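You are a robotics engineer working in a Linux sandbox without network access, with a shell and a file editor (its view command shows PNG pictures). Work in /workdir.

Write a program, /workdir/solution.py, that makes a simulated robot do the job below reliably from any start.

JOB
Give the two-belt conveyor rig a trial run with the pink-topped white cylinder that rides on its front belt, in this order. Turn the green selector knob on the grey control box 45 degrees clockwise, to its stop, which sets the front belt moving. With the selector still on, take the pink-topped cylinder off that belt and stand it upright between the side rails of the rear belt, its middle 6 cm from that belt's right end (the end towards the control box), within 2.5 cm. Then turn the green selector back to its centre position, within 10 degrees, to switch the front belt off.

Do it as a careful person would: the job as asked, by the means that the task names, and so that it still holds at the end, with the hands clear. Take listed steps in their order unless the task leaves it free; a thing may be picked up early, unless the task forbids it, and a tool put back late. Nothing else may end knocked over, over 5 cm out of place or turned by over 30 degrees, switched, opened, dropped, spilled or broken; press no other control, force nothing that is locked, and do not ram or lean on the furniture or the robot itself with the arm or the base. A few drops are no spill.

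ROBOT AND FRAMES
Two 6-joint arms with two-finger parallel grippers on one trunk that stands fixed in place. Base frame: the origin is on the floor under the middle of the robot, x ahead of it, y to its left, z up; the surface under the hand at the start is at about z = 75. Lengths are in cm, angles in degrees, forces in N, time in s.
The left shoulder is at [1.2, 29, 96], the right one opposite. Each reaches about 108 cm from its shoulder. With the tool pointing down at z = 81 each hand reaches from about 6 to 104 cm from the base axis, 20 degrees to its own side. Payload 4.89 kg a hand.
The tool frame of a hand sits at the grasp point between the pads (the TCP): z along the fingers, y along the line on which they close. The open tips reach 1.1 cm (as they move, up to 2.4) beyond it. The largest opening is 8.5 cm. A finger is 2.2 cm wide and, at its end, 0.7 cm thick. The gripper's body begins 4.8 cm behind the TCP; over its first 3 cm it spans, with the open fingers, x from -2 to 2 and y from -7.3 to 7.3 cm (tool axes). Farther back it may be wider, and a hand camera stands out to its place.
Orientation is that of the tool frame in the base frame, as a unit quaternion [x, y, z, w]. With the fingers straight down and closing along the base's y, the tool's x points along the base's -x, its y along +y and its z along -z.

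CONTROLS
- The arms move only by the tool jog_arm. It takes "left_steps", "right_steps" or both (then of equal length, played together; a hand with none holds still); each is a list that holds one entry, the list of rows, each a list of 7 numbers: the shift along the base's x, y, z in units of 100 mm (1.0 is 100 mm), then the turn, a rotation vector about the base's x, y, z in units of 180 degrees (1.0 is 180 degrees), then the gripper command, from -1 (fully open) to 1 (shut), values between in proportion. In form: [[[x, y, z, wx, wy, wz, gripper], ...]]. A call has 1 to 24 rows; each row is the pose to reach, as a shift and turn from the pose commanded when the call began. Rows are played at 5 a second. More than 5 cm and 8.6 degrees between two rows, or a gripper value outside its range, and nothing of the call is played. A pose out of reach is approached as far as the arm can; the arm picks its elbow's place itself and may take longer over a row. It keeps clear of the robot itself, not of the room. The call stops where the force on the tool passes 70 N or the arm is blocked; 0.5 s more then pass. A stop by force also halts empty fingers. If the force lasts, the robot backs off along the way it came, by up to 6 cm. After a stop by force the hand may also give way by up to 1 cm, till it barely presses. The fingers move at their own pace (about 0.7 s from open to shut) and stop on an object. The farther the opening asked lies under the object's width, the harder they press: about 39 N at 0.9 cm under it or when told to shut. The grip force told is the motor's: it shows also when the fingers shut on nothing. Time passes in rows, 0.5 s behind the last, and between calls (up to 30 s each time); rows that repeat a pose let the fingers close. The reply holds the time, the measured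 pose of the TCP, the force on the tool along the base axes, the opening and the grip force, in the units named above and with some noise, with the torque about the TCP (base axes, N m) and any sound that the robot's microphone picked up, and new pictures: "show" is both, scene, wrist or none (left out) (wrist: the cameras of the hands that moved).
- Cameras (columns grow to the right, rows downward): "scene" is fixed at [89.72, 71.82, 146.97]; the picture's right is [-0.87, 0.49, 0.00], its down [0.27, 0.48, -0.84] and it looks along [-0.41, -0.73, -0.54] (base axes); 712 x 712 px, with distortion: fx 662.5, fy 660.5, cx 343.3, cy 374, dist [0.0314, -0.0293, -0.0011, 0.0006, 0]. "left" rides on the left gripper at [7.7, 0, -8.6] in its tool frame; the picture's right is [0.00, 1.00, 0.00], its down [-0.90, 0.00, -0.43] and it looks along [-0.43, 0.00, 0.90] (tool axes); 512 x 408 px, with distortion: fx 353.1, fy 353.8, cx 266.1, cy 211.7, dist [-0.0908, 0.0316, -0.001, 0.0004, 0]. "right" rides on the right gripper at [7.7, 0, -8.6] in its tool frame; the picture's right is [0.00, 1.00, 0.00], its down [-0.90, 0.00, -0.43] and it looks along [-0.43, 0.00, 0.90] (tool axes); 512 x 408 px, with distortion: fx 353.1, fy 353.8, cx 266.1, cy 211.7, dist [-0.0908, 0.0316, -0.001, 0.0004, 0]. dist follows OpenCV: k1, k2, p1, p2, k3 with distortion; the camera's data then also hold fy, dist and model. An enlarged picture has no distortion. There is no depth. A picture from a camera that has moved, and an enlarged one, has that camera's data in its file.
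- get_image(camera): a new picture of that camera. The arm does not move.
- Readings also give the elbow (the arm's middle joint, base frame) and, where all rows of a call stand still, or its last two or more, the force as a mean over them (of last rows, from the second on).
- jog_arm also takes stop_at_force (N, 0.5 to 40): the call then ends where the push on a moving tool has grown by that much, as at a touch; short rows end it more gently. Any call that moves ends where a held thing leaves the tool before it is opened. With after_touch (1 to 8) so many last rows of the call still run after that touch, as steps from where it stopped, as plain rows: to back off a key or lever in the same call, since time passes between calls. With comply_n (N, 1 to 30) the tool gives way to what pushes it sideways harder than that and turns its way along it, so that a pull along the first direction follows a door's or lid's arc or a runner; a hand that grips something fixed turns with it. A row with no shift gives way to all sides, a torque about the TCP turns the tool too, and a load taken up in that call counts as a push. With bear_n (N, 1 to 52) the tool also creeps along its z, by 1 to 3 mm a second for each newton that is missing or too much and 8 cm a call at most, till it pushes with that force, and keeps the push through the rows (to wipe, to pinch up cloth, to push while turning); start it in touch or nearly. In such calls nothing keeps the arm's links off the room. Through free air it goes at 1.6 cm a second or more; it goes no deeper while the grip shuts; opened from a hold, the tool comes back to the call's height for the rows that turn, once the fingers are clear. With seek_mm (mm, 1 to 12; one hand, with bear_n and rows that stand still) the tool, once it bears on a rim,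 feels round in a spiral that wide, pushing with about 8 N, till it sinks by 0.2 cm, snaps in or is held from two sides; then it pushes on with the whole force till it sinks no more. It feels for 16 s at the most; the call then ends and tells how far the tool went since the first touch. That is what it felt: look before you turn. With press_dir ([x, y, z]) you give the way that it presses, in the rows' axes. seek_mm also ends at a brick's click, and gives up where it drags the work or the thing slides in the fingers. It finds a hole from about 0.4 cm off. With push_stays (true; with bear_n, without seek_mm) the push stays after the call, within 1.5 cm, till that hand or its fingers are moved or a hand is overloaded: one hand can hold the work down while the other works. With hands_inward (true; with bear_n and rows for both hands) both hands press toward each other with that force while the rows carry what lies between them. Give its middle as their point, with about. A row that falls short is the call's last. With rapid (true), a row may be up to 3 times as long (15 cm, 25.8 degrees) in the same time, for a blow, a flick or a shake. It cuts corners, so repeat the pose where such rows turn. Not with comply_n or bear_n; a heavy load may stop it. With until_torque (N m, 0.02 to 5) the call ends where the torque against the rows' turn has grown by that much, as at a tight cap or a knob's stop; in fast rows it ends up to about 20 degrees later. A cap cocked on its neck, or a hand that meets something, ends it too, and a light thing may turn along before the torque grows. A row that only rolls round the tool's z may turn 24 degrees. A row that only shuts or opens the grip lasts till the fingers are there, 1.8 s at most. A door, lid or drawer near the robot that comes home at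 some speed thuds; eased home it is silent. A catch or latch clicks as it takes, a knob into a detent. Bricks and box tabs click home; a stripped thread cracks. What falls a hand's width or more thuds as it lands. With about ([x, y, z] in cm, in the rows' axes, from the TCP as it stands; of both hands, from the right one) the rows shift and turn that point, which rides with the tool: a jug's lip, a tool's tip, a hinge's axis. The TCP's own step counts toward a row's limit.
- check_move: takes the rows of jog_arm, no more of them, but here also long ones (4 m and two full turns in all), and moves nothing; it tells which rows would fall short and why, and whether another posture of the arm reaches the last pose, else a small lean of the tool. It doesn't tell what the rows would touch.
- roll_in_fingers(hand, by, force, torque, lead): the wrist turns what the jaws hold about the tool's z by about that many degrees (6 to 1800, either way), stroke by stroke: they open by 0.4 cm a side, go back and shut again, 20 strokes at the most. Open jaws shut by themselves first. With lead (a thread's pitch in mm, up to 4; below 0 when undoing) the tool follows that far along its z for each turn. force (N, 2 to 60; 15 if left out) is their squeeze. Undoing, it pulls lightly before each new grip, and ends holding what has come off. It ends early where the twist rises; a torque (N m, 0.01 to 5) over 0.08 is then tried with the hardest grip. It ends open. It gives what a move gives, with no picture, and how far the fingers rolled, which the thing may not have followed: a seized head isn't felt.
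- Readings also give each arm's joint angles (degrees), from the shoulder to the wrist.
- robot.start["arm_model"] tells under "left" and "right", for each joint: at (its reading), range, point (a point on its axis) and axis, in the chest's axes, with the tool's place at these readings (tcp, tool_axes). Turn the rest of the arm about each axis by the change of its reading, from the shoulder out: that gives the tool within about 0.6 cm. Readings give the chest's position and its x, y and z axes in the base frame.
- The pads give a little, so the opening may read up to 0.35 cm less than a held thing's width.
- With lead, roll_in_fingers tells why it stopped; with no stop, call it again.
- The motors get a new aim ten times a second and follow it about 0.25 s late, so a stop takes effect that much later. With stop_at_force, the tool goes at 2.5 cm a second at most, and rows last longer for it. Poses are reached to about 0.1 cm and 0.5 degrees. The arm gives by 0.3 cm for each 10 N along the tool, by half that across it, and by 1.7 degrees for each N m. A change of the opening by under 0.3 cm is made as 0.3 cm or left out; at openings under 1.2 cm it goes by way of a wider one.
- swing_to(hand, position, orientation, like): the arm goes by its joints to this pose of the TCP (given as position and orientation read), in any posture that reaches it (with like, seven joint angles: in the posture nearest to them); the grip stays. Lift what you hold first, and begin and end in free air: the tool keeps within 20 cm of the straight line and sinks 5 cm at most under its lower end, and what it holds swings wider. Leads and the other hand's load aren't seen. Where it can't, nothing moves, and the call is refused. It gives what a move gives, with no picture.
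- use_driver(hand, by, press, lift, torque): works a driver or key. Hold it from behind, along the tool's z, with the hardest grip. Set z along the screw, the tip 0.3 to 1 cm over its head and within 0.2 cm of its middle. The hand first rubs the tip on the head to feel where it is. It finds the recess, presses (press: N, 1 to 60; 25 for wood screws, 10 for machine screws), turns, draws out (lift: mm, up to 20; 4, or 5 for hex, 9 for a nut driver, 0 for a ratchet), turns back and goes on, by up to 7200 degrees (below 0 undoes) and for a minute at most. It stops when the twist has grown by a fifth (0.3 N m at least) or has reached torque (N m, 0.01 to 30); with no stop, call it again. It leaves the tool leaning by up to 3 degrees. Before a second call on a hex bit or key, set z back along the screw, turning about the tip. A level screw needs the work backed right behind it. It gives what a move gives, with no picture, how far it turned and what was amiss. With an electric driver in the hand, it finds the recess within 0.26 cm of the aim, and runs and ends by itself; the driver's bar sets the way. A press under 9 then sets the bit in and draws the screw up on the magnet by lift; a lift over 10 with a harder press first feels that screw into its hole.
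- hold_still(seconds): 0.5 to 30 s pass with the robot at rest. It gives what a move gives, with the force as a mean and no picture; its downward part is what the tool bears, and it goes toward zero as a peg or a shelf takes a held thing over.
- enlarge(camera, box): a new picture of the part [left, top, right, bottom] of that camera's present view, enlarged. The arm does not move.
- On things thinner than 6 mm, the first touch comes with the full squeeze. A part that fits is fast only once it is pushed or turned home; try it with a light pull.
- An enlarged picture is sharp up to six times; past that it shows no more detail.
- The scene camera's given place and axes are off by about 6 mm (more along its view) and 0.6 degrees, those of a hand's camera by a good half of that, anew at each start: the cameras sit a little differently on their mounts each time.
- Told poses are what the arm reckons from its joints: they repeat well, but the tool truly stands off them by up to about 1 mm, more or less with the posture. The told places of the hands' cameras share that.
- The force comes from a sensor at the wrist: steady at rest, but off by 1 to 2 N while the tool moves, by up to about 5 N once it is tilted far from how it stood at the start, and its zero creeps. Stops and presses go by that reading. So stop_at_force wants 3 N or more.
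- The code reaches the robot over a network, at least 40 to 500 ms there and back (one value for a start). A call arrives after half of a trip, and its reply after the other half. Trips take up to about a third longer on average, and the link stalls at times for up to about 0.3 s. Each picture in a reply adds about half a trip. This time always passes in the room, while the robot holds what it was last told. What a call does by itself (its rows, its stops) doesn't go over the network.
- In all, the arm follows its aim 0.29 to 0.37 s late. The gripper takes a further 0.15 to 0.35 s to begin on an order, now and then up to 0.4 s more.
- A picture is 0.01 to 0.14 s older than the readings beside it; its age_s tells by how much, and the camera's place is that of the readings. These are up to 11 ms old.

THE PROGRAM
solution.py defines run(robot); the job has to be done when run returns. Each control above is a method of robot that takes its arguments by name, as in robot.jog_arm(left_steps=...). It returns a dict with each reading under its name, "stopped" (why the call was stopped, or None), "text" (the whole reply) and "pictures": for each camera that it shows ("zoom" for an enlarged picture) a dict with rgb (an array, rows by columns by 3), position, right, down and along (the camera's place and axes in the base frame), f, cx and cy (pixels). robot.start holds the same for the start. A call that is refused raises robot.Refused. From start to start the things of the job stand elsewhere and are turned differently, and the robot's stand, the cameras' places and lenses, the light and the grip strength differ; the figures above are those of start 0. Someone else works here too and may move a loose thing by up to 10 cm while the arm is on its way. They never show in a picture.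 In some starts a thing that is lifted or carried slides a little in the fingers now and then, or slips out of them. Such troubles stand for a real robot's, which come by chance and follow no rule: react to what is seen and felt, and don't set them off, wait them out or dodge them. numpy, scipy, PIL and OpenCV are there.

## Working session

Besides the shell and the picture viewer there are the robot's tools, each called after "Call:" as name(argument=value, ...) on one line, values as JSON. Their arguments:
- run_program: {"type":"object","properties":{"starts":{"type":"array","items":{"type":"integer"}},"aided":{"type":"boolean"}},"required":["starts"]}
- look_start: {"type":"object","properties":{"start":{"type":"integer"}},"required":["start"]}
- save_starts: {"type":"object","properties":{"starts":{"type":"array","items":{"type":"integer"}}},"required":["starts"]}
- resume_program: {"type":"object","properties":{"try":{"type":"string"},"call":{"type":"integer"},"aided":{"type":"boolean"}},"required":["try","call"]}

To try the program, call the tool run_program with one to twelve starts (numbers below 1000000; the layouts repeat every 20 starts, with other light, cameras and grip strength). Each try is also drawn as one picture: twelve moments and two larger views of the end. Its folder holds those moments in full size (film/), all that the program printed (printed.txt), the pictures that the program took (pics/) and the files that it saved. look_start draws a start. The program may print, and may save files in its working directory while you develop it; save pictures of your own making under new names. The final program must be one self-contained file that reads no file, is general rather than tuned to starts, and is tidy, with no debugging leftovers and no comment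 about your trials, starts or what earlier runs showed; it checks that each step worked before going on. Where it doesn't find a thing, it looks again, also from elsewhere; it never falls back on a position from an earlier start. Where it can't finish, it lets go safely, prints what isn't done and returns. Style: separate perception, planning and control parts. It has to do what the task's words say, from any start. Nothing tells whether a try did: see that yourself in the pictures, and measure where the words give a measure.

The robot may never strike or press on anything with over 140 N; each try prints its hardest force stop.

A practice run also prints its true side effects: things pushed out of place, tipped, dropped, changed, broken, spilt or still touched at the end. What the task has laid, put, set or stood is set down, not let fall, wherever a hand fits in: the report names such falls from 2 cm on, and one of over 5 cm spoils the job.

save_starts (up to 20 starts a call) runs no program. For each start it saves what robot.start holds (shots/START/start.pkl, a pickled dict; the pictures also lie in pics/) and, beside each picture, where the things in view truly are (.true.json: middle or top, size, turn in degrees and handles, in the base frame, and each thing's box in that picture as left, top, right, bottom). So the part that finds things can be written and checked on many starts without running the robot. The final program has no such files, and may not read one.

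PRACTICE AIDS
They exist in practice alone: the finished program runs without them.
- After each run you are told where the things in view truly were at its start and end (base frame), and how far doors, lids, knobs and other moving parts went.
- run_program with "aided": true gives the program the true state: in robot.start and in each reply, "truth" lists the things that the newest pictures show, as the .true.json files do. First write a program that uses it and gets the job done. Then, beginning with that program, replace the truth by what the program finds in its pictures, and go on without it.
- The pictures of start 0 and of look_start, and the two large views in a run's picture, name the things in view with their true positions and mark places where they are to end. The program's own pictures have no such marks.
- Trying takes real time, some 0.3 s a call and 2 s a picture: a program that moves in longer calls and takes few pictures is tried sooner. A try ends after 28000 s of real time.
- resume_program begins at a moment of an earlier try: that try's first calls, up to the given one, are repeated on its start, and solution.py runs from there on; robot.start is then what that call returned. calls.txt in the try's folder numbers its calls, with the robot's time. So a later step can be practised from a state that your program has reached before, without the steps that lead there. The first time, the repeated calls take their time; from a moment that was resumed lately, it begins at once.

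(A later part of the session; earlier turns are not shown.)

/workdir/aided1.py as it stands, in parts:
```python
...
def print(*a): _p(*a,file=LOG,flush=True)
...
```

```bash
cd /workdir && cat src/3_planning.py src/4_control.py
```

```text
# --------------------------------------------------------------------------
# Planning
# --------------------------------------------------------------------------

SIDE = {"left": 1.0, "right": -1.0}
FINGERS_DOWN = Rotation.from_quat([0, 1, 0, 0])
LOOK_Z = TABLE_Z + 30       # the fingers pass over everything here
CLEAR_Z = TABLE_Z + 35      # and here the hand can turn freely
GRASP_DEPTH = 2.3           # from the cylinder's top down to the TCP
CARRY_LIFT = 3.8            # takes its foot well over the rails
LEANS = (30.0, 38.0, 45.0, 52.0)
RIGHTING_LEAN = 30.0


@dataclass
class Pose:
    """A place of the TCP and a turn of the hand.

    The fingers point down, lean by tilt towards the bearing azimuth and are
    rolled about themselves. The angles are never wrapped, so that a path
    between two poses does not wind the wrist up.
    """
    position: np.ndarray
    azimuth: float = 0.0
    tilt: float = 0.0
    roll: float = 0.0

    def angles(self):
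        return np.array([self.azimuth, self.tilt, self.roll])

    def rotation(self):
        return Rotation.from_euler("ZYZ", self.angles() * [1, -1, 1], degrees=True) * FINGERS_DOWN

    def at(self, position):
        return replace(self, position=np.asarray(position, float))

    def shifted(self, shift):
        return self.at(self.position + shift)

    def at_height(self, z):
        return self.at(at_height(self.position, z))


def path(start, end, step, turn_step):
    """Evenly spaced poses after start and up to end, so many cm and degrees apart at the most."""
    shift, turn = end.position - start.position, end.angles() - start.angles()
    count = int(np.ceil(max(1, np.linalg.norm(shift) / step, np.abs(turn).sum() / turn_step)))
    return [Pose(start.position + shift * k / count, *(start.angles() + turn * k / count))
            for k in range(1, count + 1)]


def rest_pose(hand):
    """High up on the hand's own side, out of the other hand's way."""
    return Pose(np.array([45.0, 40.0 * SIDE[hand], CLEAR_Z + 6]))


def table_lookouts():
    """Poses from which the right hand's camera scans its half of the table."""
    places = [(45, -28), (58, -36), (58, -15), (42, -48), (70, -30), (42, -5)]
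    return [Pose(np.array([x, y, CLEAR_Z + 6])) for x, y in places]


def belt_lookouts(selector):
    """Poses from which the right hand's camera sees the belts beside the control box."""
    ahead, left = direction(selector.heading), direction(selector.heading + 90)
    places = [(8, 24), (14, 20), (4, 32), (12, 40), (0, 16)]
    return [Pose(at_height(selector.top + a * ahead + b * left, CLEAR_Z + 4)) for a, b in places]


def over_selector(selector, height, turn):
    """Fingers down over the selector, fitting a bar that is turned so far."""
    return Pose(selector.top + height * UP, roll=selector.heading + turn)


def nearer_hand(arm_model, point):
    """The hand whose arm is based nearer to a point, and that base."""
    bases = {hand: np.array(arm_model[hand]["point"][0], float) for hand in SIDE}
    hand = min(bases, key=lambda name: flat_distance(bases[name], point))
    return hand, bases[hand]


@dataclass
class Stance:
    """How a hand works over the belts: leaning away from its arm's base, camera on top.

    The rear belt lies beyond the reach of a hand that points straight down.
    """
    hand: str
    base: np.ndarray
    tilt: float

    def outward(self, position):
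        return bearing(position - self.base)

    def pose(self, position):
        side = SIDE[self.hand]
        return Pose(position, self.outward(position) - 8 * side, self.tilt, 180 * side)

    def wrist_turn(self, position, wanted):
        """The hand's whole turn about the vertical that the wrist allows, nearest to the wanted one."""
        neutral = self.outward(position) + 12 * SIDE[self.hand]
        return neutral + np.clip(wrap(wanted - neutral), -165, 165)

    def drawn_in(self, position):
        """A pose high up and near enough to the base for the hand to point down again."""
        distance = min(66.0, flat_distance(position, self.base))
        return self.pose(at_height(self.base + distance * direction(self.outward(position)), CLEAR_Z))


def rear_end_lookouts(stance, end):
    """Poses for close views of the rear belt's end, the best ones first."""
    ahead, left = direction(end.heading), direction(end.heading + 90)
    places = [(0, 0, 13), (-3, 0, 14), (-2, 3, 17), (-7, -2, 14)]
    return [stance.pose(end.goal() + a * ahead + b * left + height * UP) for a, b, height in places]


def search_places(expected):
    """Where to look for the cylinder: where it should be, then round about."""
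    return [expected] + [expected + 13 * direction(angle) for angle in (180, 90, -90, 0)]


def cylinder_lookouts(stance, place):
    """Poses that show one place from four sides."""
    outward = stance.outward(place)
    ahead, left = direction(outward), direction(outward + 90)
    return [stance.pose(at_height(place + a * ahead + b * left, LOOK_Z))
            for a, b in [(-5, -6), (-5, 6), (-14, 0), (0, 0)]]


def stands_at_goal(cylinder, end):
    miss = cylinder.top - at_height(end.goal(), ON_BELT_TOP_Z)
    return (cylinder.stands() and abs(miss[2]) < 0.5 and abs(miss @ direction(end.heading)) < 2.0
            and abs(miss @ direction(end.heading + 90)) < 1.4)


def righting_grasp(stance, cylinder):
    """A grasp of the lying cylinder that leans towards its foot, so that it can be stood up."""
    position = cylinder.below_top(GRASP_DEPTH) + 0.5 * UP
    turn = stance.wrist_turn(position, bearing(cylinder.axis))
    outward = stance.outward(position)
    azimuth = outward + wrap(turn + 180 - outward)
    rise = np.degrees(np.arcsin(cylinder.axis[2]))
    return Pose(position, azimuth, RIGHTING_LEAN - rise, turn - azimuth)


def righted_pose(stance, grasp, cylinder, top):
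    """The pose in which the cylinder, held by this righting grasp, stands with its top there."""
    top_in_hand = grasp.rotation().inv().apply(cylinder.top - grasp.position) * [1, 0, 1]
    pose = replace(stance.pose(top), tilt=90 - RIGHTING_LEAN, roll=0.0)
    return pose.shifted(-pose.rotation().apply(top_in_hand))


def turning_grasps(stance, cylinder):
    """Grasps of the lying cylinder after which rolling to 0 points its top at the robot."""
    pose = stance.pose(cylinder.below_top(CYLINDER_HEIGHT / 2) + 0.5 * UP)
    turn = stance.wrist_turn(pose.position, bearing(cylinder.axis) + 180)
    return [replace(pose, tilt=tilt, roll=turn - pose.azimuth) for tilt in (0.0, 8.0, 16.0)]


# --------------------------------------------------------------------------
# Control
# --------------------------------------------------------------------------

KNOB_ATTEMPTS = 4
CYLINDER_ROUNDS = 12
ROWS_PER_CALL = 22

# Gripper commands.
OPEN = -1.0
ROUND_CYLINDER = -0.6
ROUND_BAR = 0.2
ON_BAR = 0.9
SHUT = 1.0


class Arm:
    """One arm with its gripper and its camera."""

    def __init__(self, robot, hand):
        self.robot, self.hand = robot, hand
        self.grip = OPEN
        self._note(robot.start)
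        heading = bearing((self.rotation * FINGERS_DOWN.inv()).apply([1, 0, 0]))
        self.pose = Pose(self.position, roll=heading)

    def _note(self, reply):
        self.position = np.array(reply[self.hand + "_position"], float)
        self.rotation = Rotation.from_quat(reply[self.hand + "_orientation"])
        self.width = reply[self.hand + "_grip_width"]

    def _steps(self, poses):
        rows = [np.r_[(pose.position - self.position) / 10,
                      (pose.rotation() * self.rotation.inv()).as_rotvec() / np.pi,
                      self.grip].tolist() for pose in poses]
        return {self.hand + "_steps": [rows]}

    def _miss(self, pose):
        """How far the hand is from a pose, with five degrees counted as one cm."""
        turn = np.degrees((pose.rotation() * self.rotation.inv()).magnitude())
        return np.linalg.norm(pose.position - self.position) + turn / 5

    def _play(self, poses, **guards):
        while poses:
            part, poses = poses[:ROWS_PER_CALL], poses[ROWS_PER_CALL:]
            reply = self.robot.jog_arm(**self._steps(part), show="none", **guards)
            self._note(reply)
            if reply["stopped"] or self._miss(part[-1]) > 1.2:
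                self.pose = min([self.pose] + part, key=self._miss).at(self.position)
                return False
            self.pose = part[-1]
        return True

    def move(self, pose, step=4.0, turn_step=7.0, **guards):
        """Goes straight to a pose, so many cm and degrees a row; tells whether it got there."""
        return self._play(path(self.pose, pose, step, turn_step) + [pose], **guards)

    def travel(self, pose):
        """Goes to a pose in free air that the job cannot do without."""
        if not (self.move(pose) or self.move(pose)):
            raise Trouble(f"the {self.hand} hand was held up on its way")

    def rise(self, z):
        if self.position[2] < z:
            self.move(self.pose.at_height(z), step=2.0)

    def lower(self, z):
        """Goes down gently, to this height or to a touch."""
        self.move(self.pose.at_height(z), step=0.5, stop_at_force=5)

    def set_grip(self, command):
        self.grip = command
        self._play([self.pose] * 6)

    def reaches(self, *poses):
        """Whether the hand could go through these poses, one after the other."""
        rows = [row for start, end in zip((self.pose,) + poses, poses) for row in path(start, end, 30, 60)]
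        return "every row is in reach" in self.robot.check_move(**self._steps(rows))["text"]

    def look(self, pose=None):
        if pose is not None:
            self.move(pose)
        return View(self.robot.get_image(camera=self.hand)["pictures"][self.hand])

    def holds_cylinder(self):
        return self.grip == SHUT and abs(self.width - 2 * CYLINDER_RADIUS) < 1.0


def first_found(findings, what):
    for found in findings:
        if found is not None:
            return found
    raise Trouble(f"{what} was not found")


class SelectorWork:
    """Finds the green selector and turns it."""

    def __init__(self, arm):
        self.arm = arm
        self.selector = None
        self.turn = 0.0         # from its centre position, anticlockwise

    def find(self):
        self.selector = first_found(map(self._find_from, table_lookouts()), "the green selector")

    def _find_from(self, lookout):
        arm = self.arm
        arm.rise(LOOK_Z)
        rough = spot_selector(arm.look(lookout))
        if rough is None:
            return None
        rough = spot_selector(arm.look(over_selector(rough, 15, 0))) or rough
        # Views from opposite sides cancel the error of the camera's mount.
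        bars = [measure_bar(arm.look(over_selector(rough, 8, side)), rough.top) for side in (-90, 90)]
        if any(bar is None for bar in bars):
            return None
        skews = [wrap(angle - rough.heading, 180) for _, angle in bars]
        top = np.mean([middle for middle, _ in bars], 0)
        if min(np.abs(skews)) > 10:
            self.turn = np.mean(skews)
            return Selector(top, rough.heading)
        return Selector(top, rough.heading + np.median(skews + [0.0]))

    def turn_to(self, target):
        """Turns the selector, sees that it is there, and takes the hand away."""
        try:
            for _ in range(KNOB_ATTEMPTS):
                self._twist(target)
                self.turn = self._read_turn(target)
                if abs(self.turn - target) < 5:
                    self.turn = target
                    return
            raise Trouble(f"the selector stands at {-self.turn:.0f} degrees clockwise")
        finally:
            self._let_go()
            self.arm.travel(over_selector(self.selector, CLEAR_Z - KNOB_TOP_Z, 0))

    def _twist(self, target):
        arm = self.arm
        arm.travel(over_selector(self.selector, max(6, arm.position[2] - KNOB_TOP_Z), self.turn))
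        arm.grip = ROUND_BAR
        arm.travel(over_selector(self.selector, 6, self.turn))
        if arm.move(over_selector(self.selector, 1.2, self.turn), step=1.0, stop_at_force=8):
            arm.set_grip(ON_BAR)
            if abs(arm.width - KNOB_WIDTH) < 0.5:
                self._roll_to(target)
        self._let_go()

    def _roll_to(self, target):
        if target == SELECTOR_ON:
            self.arm.move(over_selector(self.selector, 1.2, target + 5))
            self.arm.move(over_selector(self.selector, 1.2, target - 5), turn_step=0.7, until_torque=0.15)
        else:
            self.arm.move(over_selector(self.selector, 1.2, target))

    def _let_go(self):
        if self.arm.grip == ON_BAR:
            self.arm.set_grip(ROUND_BAR)
        self.arm.rise(KNOB_TOP_Z + 7)
        self.arm.grip = OPEN

    def _read_turn(self, expected):
        poses = [over_selector(self.selector, height, expected + side)
                 for height in (8, 11) for side in (90, 45, -45)]
        bars = (measure_bar(self.arm.look(pose), self.selector.top) for pose in poses)
        _, angle = first_found(bars, "the selector's bar")
        return wrap(angle - self.selector.heading, 180)


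def await_rest(arm, spot):
    """Watches a spot till it stands still; None if it gets out of sight or never does."""
    for _ in range(20):
        if spot is None:
            break
        arm.robot.hold_still(seconds=0.5)
        earlier, spot = spot, find_spot(arm.look(), ON_BELT_TOP_Z)
        if spot and flat_distance(spot.middle, earlier.middle) < 0.3:
            return spot
    return None


def survey_belts(arm, selector):
    """The cylinder's top once the belt has brought it to rest, and the rear belt's end, both roughly."""
    spot = end = None
    for lookout in belt_lookouts(selector):
        view = arm.look(lookout)
        end = end or spot_rear_end(view, selector)
        spot = spot or await_rest(arm, find_spot(view, ON_BELT_TOP_Z))
        if spot and end:
            return spot.middle, end
    raise Trouble("the cylinder was not found" if end else "the rear belt's end was not found")


class CylinderWork:
    """Takes the cylinder off the front belt and stands it on the rear one.

    Each round begins with a fresh look at where and how the cylinder is, so a
    missed grasp, a slip or a poor set-down is made good by the next round.
    """

    def __init__(self, arm, base, top, end):
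        self.arm, self.end = arm, end
        self.stance = Stance(arm.hand, base, LEANS[0])
        self.front_place = top      # of its top, on the front belt
        self.expected = top

    def transfer(self):
        try:
            self._prepare()
            cylinder = self._locate()
            for _ in range(CYLINDER_ROUNDS):
                if cylinder.stands():
                    self._carry_over(cylinder)
                else:
                    self._recover(cylinder)
                cylinder = self._locate()
                if stands_at_goal(cylinder, self.end):
                    return
            raise Trouble("the cylinder would not stand in its place")
        finally:
            self._withdraw()

    def _prepare(self):
        """Turns the hand over, picks its lean and takes a close look at the rear belt's end."""
        arm = self.arm
        arm.travel(self.stance.drawn_in(self.expected))
        farthest = self.end.goal() + 2 * direction(self.end.heading) + 13 * UP
        stances = (replace(self.stance, tilt=lean) for lean in LEANS)
        self.stance = first_found((stance for stance in stances if arm.reaches(stance.pose(farthest))),
                                  "a way to reach the rear belt")
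        ends = (measure_rear_end(arm.look(pose), self.end) for pose in rear_end_lookouts(self.stance, self.end))
        self.end = next(filter(None, ends), self.end)

    def _locate(self):
        self._let_go()
        return first_found(map(self._locate_near, search_places(self.expected)), "the cylinder")

    def _locate_near(self, place):
        views = []
        for pose in cylinder_lookouts(self.stance, place):
            views.append(self.arm.look(pose))
            standing = find_standing(views, place) if len(views) > 1 else None
            if standing:
                return standing
        return find_lying(views, place)

    def _carry_over(self, cylinder):
        arm = self.arm
        if not self._grasp_standing(cylinder.top):
            return
        pose = self.stance.pose(at_height(self.end.goal(), ON_BELT_TOP_Z - GRASP_DEPTH))
        if self._carry(pose.shifted(CARRY_LIFT * UP)):
            held = find_spot(arm.look(), arm.position[2] + GRASP_DEPTH, arm.position, 5)
            self._set_down(pose.shifted((arm.position - held.middle) * [1, 1, 0]) if held else pose)

    def _grasp_standing(self, top):
        """Closes in on the cylinder, and stays with it if it is moved meanwhile."""
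        arm = self.arm
        self.expected = top
        for _ in range(3):
            spot = find_spot(arm.look(self.stance.pose(top + 4 * UP)), top[2], top, 12)
            if spot is None or abs(spot.radius / SPOT_RADIUS - 1) > 0.2:
                return False
            was, top = top, spot.middle
            self.expected = top
            if flat_distance(was, top) < 1.0:
                break
        if not arm.move(self.stance.pose(top - GRASP_DEPTH * UP), step=1.5, stop_at_force=8):
            return False
        spot = find_spot(arm.look(), top[2], top, 5)
        if spot is None or flat_distance(spot.middle, top) > 1.0:
            return False
        arm.set_grip(SHUT)
        return arm.holds_cylinder()

    def _grasp_lying(self, grasp):
        arm = self.arm
        arm.grip = ROUND_CYLINDER
        if not arm.move(grasp.shifted(7 * UP)):
            return False
        arm.move(grasp, step=1.0, stop_at_force=6)
        if arm.position[2] > grasp.position[2] + 1.3:
            return False
        arm.rise(arm.position[2] + 0.2)
        arm.set_grip(SHUT)
        return arm.holds_cylinder()

    def _carry(self, pose):
        """Lifts the cylinder to the height of a pose and takes it there; tells whether it is still held."""
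        arm = self.arm
        arm.rise(pose.position[2])
        arrived = arm.holds_cylinder() and arm.move(pose, step=2.0)
        self.expected = arm.position
        return arrived and arm.holds_cylinder()

    def _set_down(self, pose):
        """Lowers the cylinder to a belt. An early touch may be a rail, so it then feels to both sides."""
        arm = self.arm
        z = pose.position[2]
        for aside in (0.0, 0.9, -0.9, 0.0):
            if not self._carry(pose.shifted(CARRY_LIFT * UP + aside * direction(self.end.heading))):
                return
            arm.lower(z - 1.5)
            if arm.position[2] < z + 1.3:
                break
        arm.set_grip(ROUND_CYLINDER)

    def _recover(self, cylinder):
        """Stands a fallen cylinder on the front belt again, or first turns it so that this can be done."""
        arm = self.arm
        self.expected = cylinder.below_top(CYLINDER_HEIGHT / 2)
        grasp = righting_grasp(self.stance, cylinder)
        if arm.reaches(grasp.shifted(12 * UP), grasp):
            if self._grasp_lying(grasp):
                pose = righted_pose(self.stance, arm.pose, cylinder, self.front_place)
                if self._carry(pose.shifted(2 * CARRY_LIFT * UP)):
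                    self._set_down(pose)
            return
        grasps = turning_grasps(self.stance, cylinder)
        grasp = first_found((grasp for grasp in grasps if arm.reaches(grasp.shifted(7 * UP), grasp)),
                            "a way to take up the fallen cylinder")
        if self._grasp_lying(grasp):
            self._carry(replace(grasp, roll=0.0).shifted(6 * UP))

    def _let_go(self):
        """Puts down what the hand still holds, and lifts the open hand over everything."""
        arm = self.arm
        if arm.holds_cylinder():
            arm.lower(TABLE_Z + 2)
        if arm.grip == SHUT:
            arm.set_grip(ROUND_CYLINDER)
        arm.rise(ON_BELT_TOP_Z + 7)
        arm.grip = OPEN

    def _withdraw(self):
        self._let_go()
        self.arm.travel(self.stance.drawn_in(self.arm.position))
        self.arm.travel(Pose(self.arm.position))


class Trial:
    """The three steps of the job."""

    def __init__(self, robot):
        self.robot = robot
        self.left, self.right = Arm(robot, "left"), Arm(robot, "right")
        self.knob = SelectorWork(self.right)

    def switch_on(self):
        self.left.travel(rest_pose("left"))
        self.knob.find()
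        self.knob.turn_to(SELECTOR_ON)

    def move_cylinder(self):
        top, end = survey_belts(self.right, self.knob.selector)
        hand, base = nearer_hand(self.robot.start["arm_model"], end.goal())
        if hand == "left":
            self.right.travel(rest_pose("right"))
        try:
            CylinderWork(self.left if hand == "left" else self.right, base, top, end).transfer()
        finally:
            if hand == "left":
                self.left.travel(rest_pose("left"))

    def switch_off(self):
        self.knob.turn_to(0.0)

    def attempt(self, step, description):
        try:
            step()
        except (Trouble, self.robot.Refused) as trouble:
            print(f"Not done: {description} ({trouble}).")
            return False
        print(f"Done: {description}.")
        return True


def run(robot):
    trial = Trial(robot)
    if trial.attempt(trial.switch_on, "turning the green selector on"):
        trial.attempt(trial.move_cylinder, "standing the cylinder on the rear belt")
    else:
        print("Not done: standing the cylinder on the rear belt (the selector has to be on for that).")
    if trial.knob.selector is not None:
        trial.attempt(trial.switch_off, "turning the green selector back to its centre")
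```

```bash
cd /workdir && cat src/9_dev.py src/8_inject.py && ls runs/013_start45 runs/013_start45/* | head -120 && cut -c1-260 runs/013_start45/log.txt | head -200
```

```text
# ---- development wrapper (not part of the final program) ----
_LOG = open("log.txt", "w")
def _log(*a): print(*a, file=_LOG, flush=True)
def _r(a, n=2): return np.round(np.asarray(a, float), n).tolist()
class _Spy:
    def __init__(s, robot): s._robot = robot; s.start = robot.start; s.Refused = robot.Refused; s.n = 0
    def __getattr__(s, name):
        f = getattr(s._robot, name)
        def call(**kw):
            r = f(**kw); s.n += 1
            T = {x["name"]: x for x in r.get("truth") or []}
            c = T.get("pink-topped cylinder")
            tr = ("TRUTH", c.get("centre"), c.get("tilt"), _r((np.array(T["pink-spot cap"]["centre"]) - c["centre"]) / 3.2) if c.get("tilt") and "pink-spot cap" in T else "") if c else ""
            if name == "jog_arm":
                h = "left" if "left_steps" in kw else "right"
                _log(s.n, r["time"], h[0], r[h + "_position"], "j6", r[h + "_joint angles"][6], "F", r[h + "_ft_force"], r[h + "_ft_torque"][2],
                     "w", r[h + "_grip_width"], r[h + "_grasp_force"], (r["stopped"] or "")[:90], [l for l in r["text"].split("\n") if "heard" in l or "reach" in l] or "", tr)
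            elif name == "check_move": _log(s.n, name, r["text"][:100].replace("\n", " "))
            else: _log(s.n, name, tr)
            return r
        return call
def _spy(name):
    f = globals()[name]
    def g(*a, **k):
        out = f(*a, **k)
        show = {k: _r(v) for k, v in vars(out).items()} if hasattr(out, "__dataclass_fields__") else ([_r(v) for v in out] if isinstance(out, tuple) else out)
        _log("    ", name, show); return out
    globals()[name] = g
for _n in ("spot_selector", "measure_bar", "find_spot", "spot_rear_end", "measure_rear_end", "stands_at_goal", "find_standing", "find_lying"): _spy(_n)
_run = run
def run(robot): _run(_Spy(robot))


# ---- development only: fake one slip-out during the first carry ----
_real_carry = CylinderWork._carry
_faked = []
def _carry(self, pose):
    arm = self.arm
    if _faked: return _real_carry(self, pose)
    _faked.append(1)
    robot = arm.robot
    rng = np.random.default_rng(int(robot.start["pictures"]["scene"]["f"] * 1000))
    arm.rise(pose.position[2])
    P = path(arm.pose, pose, 2, 7)
    k = int(rng.integers(0, len(P) - 3)); _log("FAKE SLIP at row", k)
    steps = arm._steps(P[:k + 4])
    for row in steps[arm.hand + "_steps"][0][k:]: row[6] = -0.3
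    arm._note(robot.jog_arm(**steps, show="none")); arm.pose = P[k + 3]
    self.expected = arm.position
    return False
CylinderWork._carry = _carry
runs/013_start45/calls.txt
runs/013_start45/film.png
runs/013_start45/log.txt
runs/013_start45/printed.txt
runs/013_start45/solution.py

runs/013_start45:
calls.txt
film
film.png
log.txt
pics
printed.txt
solution.py

runs/013_start45/film:
00_0s.png
01_27s.png
02_44s.png
03_73s.png
04_91s.png
05_119s.png
06_146s.png
07_184s.png
08_220s.png
09_280s.png
10_335s.png
11_400s.png

runs/013_start45/pics:
000_left.json
000_left.png
000_right.json
000_right.png
000_scene.json
000_scene.png
003_right.json
003_right.png
006_right.json
006_right.png
008_right.json
008_right.png
012_right.json
012_right.png
026_right.json
026_right.png
029_right.json
029_right.png
032_right.json
032_right.png
040_left.json
040_left.png
043_left.json
043_left.png
046_left.json
046_left.png
048_left.json
048_left.png
051_left.json
051_left.png
060_left.json
060_left.png
062_left.json
062_left.png
064_left.json
064_left.png
067_left.json
067_left.png
069_left.json
069_left.png
073_left.json
073_left.png
075_left.json
075_left.png
078_left.json
078_left.png
080_left.json
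080_left.png
083_left.json
083_left.png
085_left.json
085_left.png
087_left.json
087_left.png
090_left.json
090_left.png
092_left.json
092_left.png
094_left.json
094_left.png
097_left.json
097_left.png
099_left.json
099_left.png
102_left.json
102_left.png
104_left.json
104_left.png
106_left.json
106_left.png
109_left.json
109_left.png
111_left.json
111_left.png
113_left.json
113_left.png
116_left.json
116_left.png
118_left.json
118_left.png
120_left.json
120_left.png
124_left.json
124_left.png
126_left.json
126_left.png
128_left.json
128_left.png
131_left.json
131_left.png
1 2.4 l [44.94, 40.0, 116.01] j6 -17.3 F [0.3, 0.1, 0.0] 0.0 w 8.53 0.0   ('TRUTH', [60.0, 43.9, 86.4], 0, '')
2 3.9 r [45.0, -28.02, 116.0] j6 0.9 F [0.1, 0.2, -0.4] -0.01 w 8.53 0.0   ('TRUTH', [60.0, 43.9, 86.4], 0, '')
3 get_image ('TRUTH', [60.0, 43.9, 86.4], 0, '')
     spot_selector {'top': [49.52, -22.88, 81.3], 'heading': -1.53}
4 6.3 r [49.45, -22.86, 96.25] j6 9.0 F [-0.1, -0.1, -0.5] 0.03 w 8.53 0.1   ('TRUTH', [60.0, 43.9, 86.4], 0, '')
5 get_image ('TRUTH', [60.0, 43.9, 86.4], 0, '')
     spot_selector {'top': [49.67, -22.54, 81.3], 'heading': -0.84}
6 10.1 r [49.73, -22.53, 89.29] j6 98.6 F [0.3, 0.4, -0.3] 0.02 w 8.53 0.0   ('TRUTH', [60.0, 43.9, 86.4], 0, '')
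7 get_image ('TRUTH', [60.0, 43.9, 86.4], 0, '')
     measure_bar [[49.42, -22.24, 81.3], 0.0]
8 15.3 r [49.64, -22.52, 89.35] j6 -53.8 F [-0.1, 0.4, -0.7] -0.01 w 8.53 0.1   ('TRUTH', [60.0, 43.9, 86.4], 0, '')
9 17.1 r [49.7, -22.53, 89.3] j6 -81.2 F [0.5, 0.8, -1.2] 0.0 w 8.53 0.0   ('TRUTH', [60.0, 43.9, 86.4], 0, '')
10 get_image ('TRUTH', [60.0, 43.9, 86.4], 0, '')
     measure_bar [[49.96, -22.23, 81.3], -0.0]
11 20.8 r [49.72, -22.29, 89.32] j6 8.4 F [-0.3, 0.4, -0.7] 0.0 w 8.53 0.0   ('TRUTH', [60.0, 43.9, 86.4], 0, '')
12 22.6 r [49.63, -22.23, 87.32] j6 7.8 F [-0.1, 0.1, -0.6] 0.01 w 3.35 0.1   ('TRUTH', [60.0, 43.9, 86.4], 0, '')
13 25.4 r [49.7, -22.2, 82.44] j6 7.9 F [0.3, 0.0, -0.6] 0.03 w 3.35 0.0   ('TRUTH', [60.0, 43.9, 86.4], 0, '')
14 27.4 r [49.69, -22.24, 82.5] j6 8.4 F [-1.1, -2.0, -0.6] 0.01 w 1.0 24.7   ('TRUTH', [60.0, 43.9, 86.4], 0, '')
15 29.5 r [49.67, -22.29, 82.5] j6 48.0 F [-1.4, -3.4, 0.2] 0.01 w 1.0 25.2   ('TRUTH', [60.0, 36.8, 86.4], 0, '')
16 32.0 r [49.67, -22.31, 82.49] j6 53.2 F [-0.7, -0.9, -0.7] 0.06 w 1.0 24.3 stopped in row 10 (right hand): the torque grew by the amount asked; the commanded pose is ['heard: click'] ('TRUTH', [60.0, 16.9, 86.4], 0, '')
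17 34.0 r [49.67, -22.31, 82.49] j6 53.2 F [0.1, -0.1, -0.8] 0.02 w 3.4 0.0   ('TRUTH', [60.0, 1.6, 86.4], 0, '')
18 35.5 r [49.64, -22.3, 88.34] j6 53.2 F [-0.5, 0.0, -1.7] -0.01 w 3.4 0.0   ('TRUTH', [60.0, 1.6, 86.4], 0, '')
19 39.0 r [49.74, -22.26, 89.31] j6 -36.7 F [-0.9, 0.0, -0.3] -0.01 w 8.53 0.1   ('TRUTH', [60.0, 1.6, 86.4], 0, '')
20 get_image ('TRUTH', [60.0, 1.6, 86.4], 0, '')
     measure_bar [[49.91, -22.38, 81.3], -44.99]
21 41.5 r [49.61, -22.22, 109.97] j6 8.3 F [-0.1, 0.9, 0.5] -0.01 w 8.53 0.0   ('TRUTH', [60.0, 1.6, 86.4], 0, '')
22 44.0 r [57.78, 1.81, 113.98] j6 28.9 F [0.1, 0.3, -0.6] 0.01 w 8.53 0.1   ('TRUTH', [60.0, 1.6, 86.4], 0, '')
23 get_image ('TRUTH', [60.0, 1.6, 86.4], 0, '')
     spot_rear_end {'middle': [84.83, -3.55, 82.9], 'heading': -0.0}
     find_spot {'middle': [60.24, 1.22, 90.1], 'radius': 1.4, 'whole': 1.0}
24 hold_still ('TRUTH', [60.0, 1.6, 86.4], 0, '')
25 get_image ('TRUTH', [60.0, 1.6, 86.4], 0, '')
     find_spot {'middle': [60.24, 1.22, 90.1], 'radius': 1.41, 'whole': 1.0}
26 48.8 r [44.96, -40.01, 116.01] j6 -17.4 F [0.7, 0.5, -0.3] 0.01 w 8.53 0.1   ('TRUTH', [60.0, 1.6, 86.4], 0, '')
27 54.0 l [53.19, 17.58, 112.42] j6 91.3 F [-0.8, -0.1, 0.7] 0.01 w 8.53 0.0   ('TRUTH', [60.0, 1.6, 86.4], 0, '')
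28 58.0 l [58.73, 2.36, 110.0] j6 158.9 F [-0.4, -0.4, 0.8] 0.06 w 8.53 0.1   ('TRUTH', [60.0, 1.6, 86.4], 0, '')
29 check_move every row is in reach
30 60.6 l [84.82, 2.5, 95.85] j6 162.8 F [-0.4, -0.5, 1.1] 0.06 w 8.53 0.0   ('TRUTH', [60.0, 1.6, 86.4], 0, '')
31 get_image ('TRUTH', [60.0, 1.6, 86.4], 0, '')
     measure_rear_end {'middle': [84.61, -2.91, 82.9], 'heading': 0.0}
32 61.9 l [84.81, 2.42, 97.13] j6 163.3 F [-0.5, -0.3, 0.3] 0.03 w 8.53 0.0   ('TRUTH', [60.0, 1.6, 86.4], 0, '')
33 64.6 l [52.68, -0.54, 105.02] j6 157.9 F [-0.2, -0.2, 0.8] 0.03 w 8.53 0.1   ('TRUTH', [60.0, 1.6, 86.4], 0, '')
34 get_image ('TRUTH', [60.0, 1.6, 86.4], 0, '')
35 66.3 l [59.84, 9.0, 105.02] j6 157.9 F [-0.9, -0.3, 1.0] 0.06 w 8.53 0.1   ('TRUTH', [60.0, 1.6, 86.4], 0, '')
36 get_image ('TRUTH', [60.0, 1.6, 86.4], 0, '')
     find_spot {'middle': [59.82, 1.73, 90.1], 'radius': 1.48, 'whole': 1.0}
     find_spot {'middle': [59.68, 1.55, 90.1], 'radius': 1.47, 'whole': 1.0}
     find_standing {'top': [59.72, 1.66, 90.1], 'axis': [0.0, 0.0, 1.0]}
37 69.4 l [59.75, 1.66, 94.06] j6 159.3 F [-0.5, -0.4, 1.0] 0.04 w 8.53 0.0   ('TRUTH', [60.0, 1.6, 86.4], 0, '')
38 get_image ('TRUTH', [60.0, 1.6, 86.4], 0, '')
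     find_spot {'middle': [59.69, 1.71, 90.1], 'radius': 1.49, 'whole': 1.0}
39 73.4 l [59.69, 1.71, 87.8] j6 158.7 F [-0.8, 0.0, 1.0] 0.05 w 8.53 0.0   ('TRUTH', [60.0, 1.6, 86.4], 0, '')
40 get_image ('TRUTH', [60.0, 1.6, 86.4], 0, '')
     find_spot {'middle': [59.66, 1.77, 90.1], 'radius': 1.51, 'whole': 1.0}
41 75.5 l [59.67, 1.71, 87.79] j6 159.1 F [-0.7, 0.1, 1.0] 0.04 w 3.81 37.6   ('TRUTH', [59.9, 1.5, 86.4], 0, '')
42 76.9 l [59.72, 1.69, 91.64] j6 159.1 F [-0.5, -0.1, 0.4] 0.02 w 3.81 38.0   ('TRUTH', [59.9, 1.5, 90.2], 1, [0.0, 0.0, 1.0])
FAKE SLIP at row 5
43 79.5 l [76.92, 2.67, 91.55] j6 161.6 F [-0.7, -0.6, 1.2] 0.07 w 5.51 0.1   ('TRUTH', [73.1, 11.3, 82.3], 96, [-0.91, 0.41, -0.12])
44 81.4 l [76.9, 2.67, 91.6] j6 161.5 F [-0.7, -0.4, 1.3] 0.05 w 6.83 0.0   ('TRUTH', [74.2, 11.8, 81.1], 99, [-0.97, 0.0, -0.16])
45 82.9 l [76.98, 2.64, 97.12] j6 161.6 F [-0.4, 0.1, 0.7] 0.01 w 6.83 0.0   ('TRUTH', [74.2, 11.8, 81.1], 99, [-0.97, 0.0, -0.16])
46 84.5 l [69.59, -0.17, 105.0] j6 161.0 F [-0.5, 0.0, 0.7] 0.02 w 8.53 0.0   ('TRUTH', [74.2, 11.8, 81.1], 99, [-0.97, 0.0, -0.16])
47 get_image ('TRUTH', [74.2, 11.8, 81.1], 99, [-0.97, 0.0, -0.16])
48 86.1 l [75.46, 10.33, 105.03] j6 161.0 F [-1.1, -0.2, 0.9] 0.05 w 8.53 0.1   ('TRUTH', [74.2, 11.8, 81.1], 99, [-0.97, 0.0, -0.16])
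49 get_image ('TRUTH', [74.2, 11.8, 81.1], 99, [-0.97, 0.0, -0.16])
     find_spot {'middle': [66.27, 1.35, 90.1], 'radius': 1.08, 'whole': 1.0}
     find_spot None
     find_standing None
50 88.5 l [64.72, 9.48, 105.0] j6 159.2 F [-0.4, -0.4, 1.0] 0.04 w 8.53 0.1   ('TRUTH', [74.2, 11.8, 81.1], 99, [-0.97, 0.0, -0.16])
51 get_image ('TRUTH', [74.2, 11.8, 81.1], 99, [-0.97, 0.0, -0.16])
     find_spot {'middle': [66.27, 1.35, 90.1], 'radius': 1.08, 'whole': 1.0}
     find_spot None
     find_spot None
     find_standing None
52 91.2 l [76.89, 2.66, 104.97] j6 162.1 F [-0.9, 0.1, 1.3] 0.04 w 8.53 0.1   ('TRUTH', [74.2, 11.8, 81.1], 99, [-0.97, 0.0, -0.16])
53 get_image ('TRUTH', [74.2, 11.8, 81.1], 99, [-0.97, 0.0, -0.16])
     find_spot {'middle': [66.27, 1.35, 90.1], 'radius': 1.08, 'whole': 1.0}
     find_spot None
     find_spot None
     find_spot {'middle': [68.2, 2.11, 90.1], 'radius': 1.08, 'whole': 1.0}
     find_standing {'top': [64.53, 2.41, 81.06], 'axis': [0.0, 0.0, 1.0]}
     stands_at_goal False
54 94.8 l [64.52, 2.46, 85.11] j6 159.6 F [-0.9, 0.6, 2.3] 0.01 w 8.53 0.2   ('TRUTH', [74.2, 11.8, 81.1], 99, [-0.97, 0.0, -0.16])
55 get_image ('TRUTH', [74.2, 11.8, 81.1], 99, [-0.97, 0.0, -0.16])
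     find_spot None
56 98.5 l [64.54, 2.37, 97.08] j6 160.2 F [-0.6, 0.0, 0.6] 0.02 w 8.53 0.2   ('TRUTH', [74.2, 11.8, 81.1], 99, [-0.97, 0.0, -0.16])
57 100.0 l [57.04, 0.25, 104.99] j6 158.6 F [-0.5, 0.3, 0.6] 0.01 w 8.53 0.0   ('TRUTH', [74.2, 11.8, 81.1], 99, [-0.97, 0.0, -0.16])
58 get_image ('TRUTH', [74.2, 11.8, 81.1], 99, [-0.97, 0.0, -0.16])
59 101.9 l [63.75, 10.19, 105.0] j6 158.6 F [-0.6, -0.3, 1.1] 0.04 w 8.53 0.0   ('TRUTH', [74.2, 11.8, 81.1], 99, [-0.97, 0.0, -0.16])
60 get_image ('TRUTH', [74.2, 11.8, 81.1], 99, [-0.97, 0.0, -0.16])
     find_spot None
     find_spot None
     find_standing None
61 104.6 l [52.94, 10.26, 105.03] j6 155.5 F [-0.2, 0.0, 1.0] 0.02 w 8.53 0.0   ('TRUTH', [74.2, 11.8, 81.1], 99, [-0.97, 0.0, -0.16])
62 get_image ('TRUTH', [74.2, 11.8, 81.1], 99, [-0.97, 0.0, -0.16])
     find_spot None
     find_spot None
     find_spot None
     find_standing None
63 107.5 l [64.51, 2.37, 104.99] j6 160.1 F [-0.8, -0.1, 1.0] 0.06 w 8.53 0.0   ('TRUTH', [74.2, 11.8, 81.1], 99, [-0.97, 0.0, -0.16])
64 get_image ('TRUTH', [74.2, 11.8, 81.1], 99, [-0.97, 0.0, -0.16])
     find_spot None
     find_spot None
     find_spot None
     find_spot None
     find_standing None
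     find_lying None
65 112.7 l [43.81, 1.18, 104.92] j6 155.1 F [0.0, 0.0, 1.2] 0.0 w 8.53 0.1   ('TRUTH', [74.2, 11.8, 81.1], 99, [-0.97, 0.0, -0.16])
66 get_image ('TRUTH', [74.2, 11.8, 81.1], 99, [-0.97, 0.0, -0.16])
67 114.5 l [51.72, 10.24, 105.06] j6 155.5 F [-0.7, -0.4, 0.7] 0.05 w 8.53 0.0   ('TRUTH', [74.2, 11.8, 81.1], 99, [-0.97, 0.0, -0.16])
68 get_image ('TRUTH', [74.2, 11.8, 81.1], 99, [-0.97, 0.0, -0.16])
     find_spot None
     find_spot None
     find_standing None
69 116.5 l [40.96, 11.58, 104.96] j6 150.1 F [-0.1, -0.6, 0.9] 0.04 w 8.53 0.1   ('TRUTH', [74.2, 11.8, 81.1], 99, [-0.97, 0.0, -0.16])
70 get_image ('TRUTH', [74.2, 11.8, 81.1], 99, [-0.97, 0.0, -0.16])
     find_spot None
     find_spot None
     find_spot None
     find_standing None
71 119.0 l [51.5, 2.41, 105.01] j6 157.0 F [-0.4, -0.1, 1.0] 0.03 w 8.53 0.0   ('TRUTH', [74.2, 11.8, 81.1], 99, [-0.97, 0.0, -0.16])
72 get_image ('TRUTH', [74.2, 11.8, 81.1], 99, [-0.97, 0.0, -0.16])
     find_spot None
     find_spot None
     find_spot None
     find_spot None
     find_standing None
     find_lying None
73 123.3 l [57.53, 12.04, 105.01] j6 156.6 F [-0.4, -0.7, 1.0] 0.06 w 8.53 0.0   ('TRUTH', [74.2, 11.8, 81.1], 99, [-0.97, 0.0, -0.16])
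74 get_image ('TRUTH', [74.2, 11.8, 81.1], 99, [-0.97, 0.0, -0.16])
75 124.9 l [62.49, 22.97, 105.04] j6 156.8 F [-0.7, -0.8, 0.9] 0.08 w 8.53 0.1   ('TRUTH', [74.2, 11.8, 81.1], 99, [-0.97, 0.0, -0.16])
76 get_image ('TRUTH', [74.2, 11.8, 81.1], 99, [-0.97, 0.0, -0.16])
     find_spot None
     find_spot None
     find_standing None
77 128.2 l [51.71, 21.14, 104.94] j6 152.6 F [-0.3, -0.2, 1.4] 0.03 w 8.53 0.1   ('TRUTH', [74.2, 11.8, 81.1], 99, [-0.97, 0.0, -0.16])
78 get_image ('TRUTH', [74.2, 11.8, 81.1], 99, [-0.97, 0.0, -0.16])
     find_spot None
     find_spot None
     find_spot None
     find_standing None
79 132.1 l [64.6, 15.36, 105.04] j6 158.3 F [-0.9, -0.2, 1.3] 0.05 w 8.53 0.1   ('TRUTH', [74.2, 11.8, 81.1], 99, [-0.97, 0.0, -0.16])
80 get_image ('TRUTH', [74.2, 11.8, 81.1], 99, [-0.97, 0.0, -0.16])
     find_spot None
     find_spot None
     find_spot None
     find_spot None
     find_standing None
     find_lying None
81 138.5 l [56.73, -11.61, 104.98] j6 160.9 F [-0.4, 0.1, 0.8] 0.02 w 8.53 0.1   ('TRUTH', [74.2, 11.8, 81.1], 99, '')
82 get_image ('TRUTH', [74.2, 11.8, 81.1], 99, '')
83 140.2 l [64.85, -2.76, 105.03] j6 160.2 F [-0.7, -0.6, 0.9] 0.06 w 8.53 0.1   ('TRUTH', [74.2, 11.8, 81.1], 99, [-0.97, 0.0, -0.16])
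84 get_image ('TRUTH', [74.2, 11.8, 81.1], 99, [-0.97, 0.0, -0.16])
     find_spot None
     find_spot None
     find_standing None
85 142.9 l [54.14, -1.28, 104.94] j6 159.0 F [-0.4, -0.1, 1.2] 0.03 w 8.53 0.1   ('TRUTH', [74.2, 11.8, 81.1], 99, [-0.97, 0.0, -0.16])
86 get_image ('TRUTH', [74.2, 11.8, 81.1], 99, [-0.97, 0.0, -0.16])
     find_spot None
     find_spot None
     find_spot None
     find_standing None
87 146.1 l [64.47, -10.57, 105.01] j6 161.2 F [-0.4, 0.8, 1.0] 0.0 w 8.53 0.1   ('TRUTH', [74.2, 11.8, 81.1], 99, [-0.97, 0.0, -0.16])
88 get_image ('TRUTH', [74.2, 11.8, 81.1], 99, [-0.97, 0.0, -0.16])
     find_spot None
     find_spot None
     find_spot None
     find_spot None
     find_standing None
     find_lying None
89 150.4 l [70.31, -0.46, 105.11] j6 161.5 F [-0.1, -0.6, 1.1] 0.03 w 8.53 0.1   ('TRUTH', [74.2, 11.8, 81.1], 99, [-0.97, 0.0, -0.16])
90 get_image ('TRUTH', [74.2, 11.8, 81.1], 99, [-0.97, 0.0, -0.16])
91 152.0 l [76.06, 10.14, 104.95] j6 161.3 F [-0.7, -0.9, 0.8] 0.08 w 8.53 0.0   ('TRUTH', [74.2, 11.8, 81.1], 99, [-0.97, 0.0, -0.16])
92 get_image ('TRUTH', [74.2, 11.8, 81.1], 99, [-0.97, 0.0, -0.16])
     find_spot {'middle': [66.41, 1.27, 90.1], 'radius': 1.09, 'whole': 1.0}
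     find_spot None
     find_standing None
93 154.3 l [65.24, 9.16, 104.96] j6 159.4 F [-0.5, -0.4, 0.8] 0.05 w 8.53 0.0   ('TRUTH', [74.2, 11.8, 81.1], 99, [-0.97, 0.0, -0.16])
94 get_image ('TRUTH', [74.2, 11.8, 81.1], 99, [-0.97, 0.0, -0.16])
     find_spot {'middle': [66.41, 1.27, 90.1], 'radius': 1.09, 'whole': 1.0}
     find_spot None
     find_spot None
     find_standing None
95 157.1 l [77.55, 2.43, 104.96] j6 162.3 F [-0.5, -0.3, 0.7] 0.05 w 8.53 0.0   ('TRUTH', [74.2, 11.8, 81.1], 99, [-0.97, 0.0, -0.16])
96 get_image ('TRUTH', [74.2, 11.8, 81.1], 99, [-0.97, 0.0, -0.16])
     find_spot {'middle': [66.41, 1.27, 90.1], 'radius': 1.09, 'whole': 1.0}
     find_spot None
     find_spot None
     find_spot {'middle': [68.4, 2.05, 90.1], 'radius': 1.1, 'whole': 1.0}
     find_standing {'top': [64.42, 2.44, 80.66], 'axis': [0.0, 0.0, 1.0]}
     stands_at_goal False
97 161.5 l [64.37, 2.4, 84.96] j6 160.2 F [-1.4, -0.2, 7.1] -0.02 w 8.61 1.8   ('TRUTH', [74.2, 11.8, 81.1], 99, [-0.97, 0.0, -0.16])
98 get_image ('TRUTH', [74.2, 11.8, 81.1], 99, [-0.97, 0.0, -0.16])
     find_spot None
99 165.3 l [64.47, 2.51, 96.86] j6 159.5 F [-0.2, -0.5, 0.4] 0.03 w 8.53 0.1   ('TRUTH', [74.2, 11.8, 81.1], 99, [-0.97, 0.0, -0.16])
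100 166.8 l [56.88, 0.25, 104.97] j6 158.9 F [0.2, -0.2, 0.6] -0.01 w 8.53 0.1   ('TRUTH', [74.2, 11.8, 81.1], 99, [-0.97, 0.0, -0.16])
101 get_image ('TRUTH', [74.2, 11.8, 81.1], 99, [-0.97, 0.0, -0.16])
102 168.7 l [63.67, 10.19, 105.05] j6 158.6 F [-0.5, -0.5, 0.6] 0.04 w 8.53 0.0   ('TRUTH', [74.2, 11.8, 81.1], 99, [-0.97, 0.0, -0.16])
103 get_image ('TRUTH', [74.2, 11.8, 81.1], 99, [-0.97, 0.0, -0.16])
     find_spot None
     find_spot None
```

```bash
cd /workdir && cat runs/013_start45/calls.txt | sed -n 44,56p | cut -c1-200; python - <<'E'
from PIL import Image
fs=['060','062','064','067']
import os
fs=[f for f in sorted(os.listdir('runs/013_start45/pics')) if f.endswith('left.png')]
print(fs)
sel=['060_left.png','062_left.png','064_left.png','067_left.png']
ims=[Image.open('runs/013_start45/pics/'+f) for f in sel]
W=Image.new('RGB',(1024,816))
for i,im in enumerate(ims): W.paste(im,((i%2)*512,(i//2)*408))
W.save('/tmp/s45.png')
E
```

```text
44 81.4 s jog_arm
45 82.9 s jog_arm
46 84.5 s jog_arm
47 84.5 s get_image
48 86.1 s jog_arm
49 86.2 s get_image
50 88.5 s jog_arm
51 88.5 s get_image
52 91.2 s jog_arm
53 91.2 s get_image
54 94.8 s jog_arm
55 94.9 s get_image
56 98.5 s jog_arm
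['000_left.png', '040_left.png', '043_left.png', '046_left.png', '048_left.png', '051_left.png', '060_left.png', '062_left.png', '064_left.png', '067_left.png', '069_left.png', '073_left.png', '075_left.png', '078_left.png', '080_left.png', '083_left.png', '085_left.png', '087_left.png', '090_left.png', '092_left.png', '094_left.png', '097_left.png', '099_left.png', '102_left.png', '104_left.png', '106_left.png', '109_left.png', '111_left.png', '113_left.png', '116_left.png', '118_left.png', '120_left.png', '124_left.png', '126_left.png', '128_left.png', '131_left.png', '133_left.png', '135_left.png', '138_left.png', '140_left.png', '142_left.png', '144_left.png', '147_left.png', '149_left.png', '152_left.png', '154_left.png', '156_left.png', '158_left.png', '161_left.png', '163_left.png', '165_left.png', '167_left.png', '169_left.png', '173_left.png', '175_left.png', '177_left.png', '179_left.png', '182_left.png', '184_left.png', '186_left.png', '188_left.png', '190_left.png', '192_left.png', '195_left.png', '197_left.png', '199_left.png', '201_left.png', '204_left.png', '206_left.png', '208_left.png', '210_left.png', '212_left.png', '214_left.png', '217_left.png', '220_left.png', '222_left.png', '224_left.png', '226_left.png', '229_left.png', '231_left.png', '233_left.png', '235_left.png', '237_left.png', '239_left.png', '241_left.png', '244_left.png', '246_left.png', '248_left.png', '250_left.png', '252_left.png', '255_left.png', '257_left.png', '259_left.png', '261_left.png']
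```

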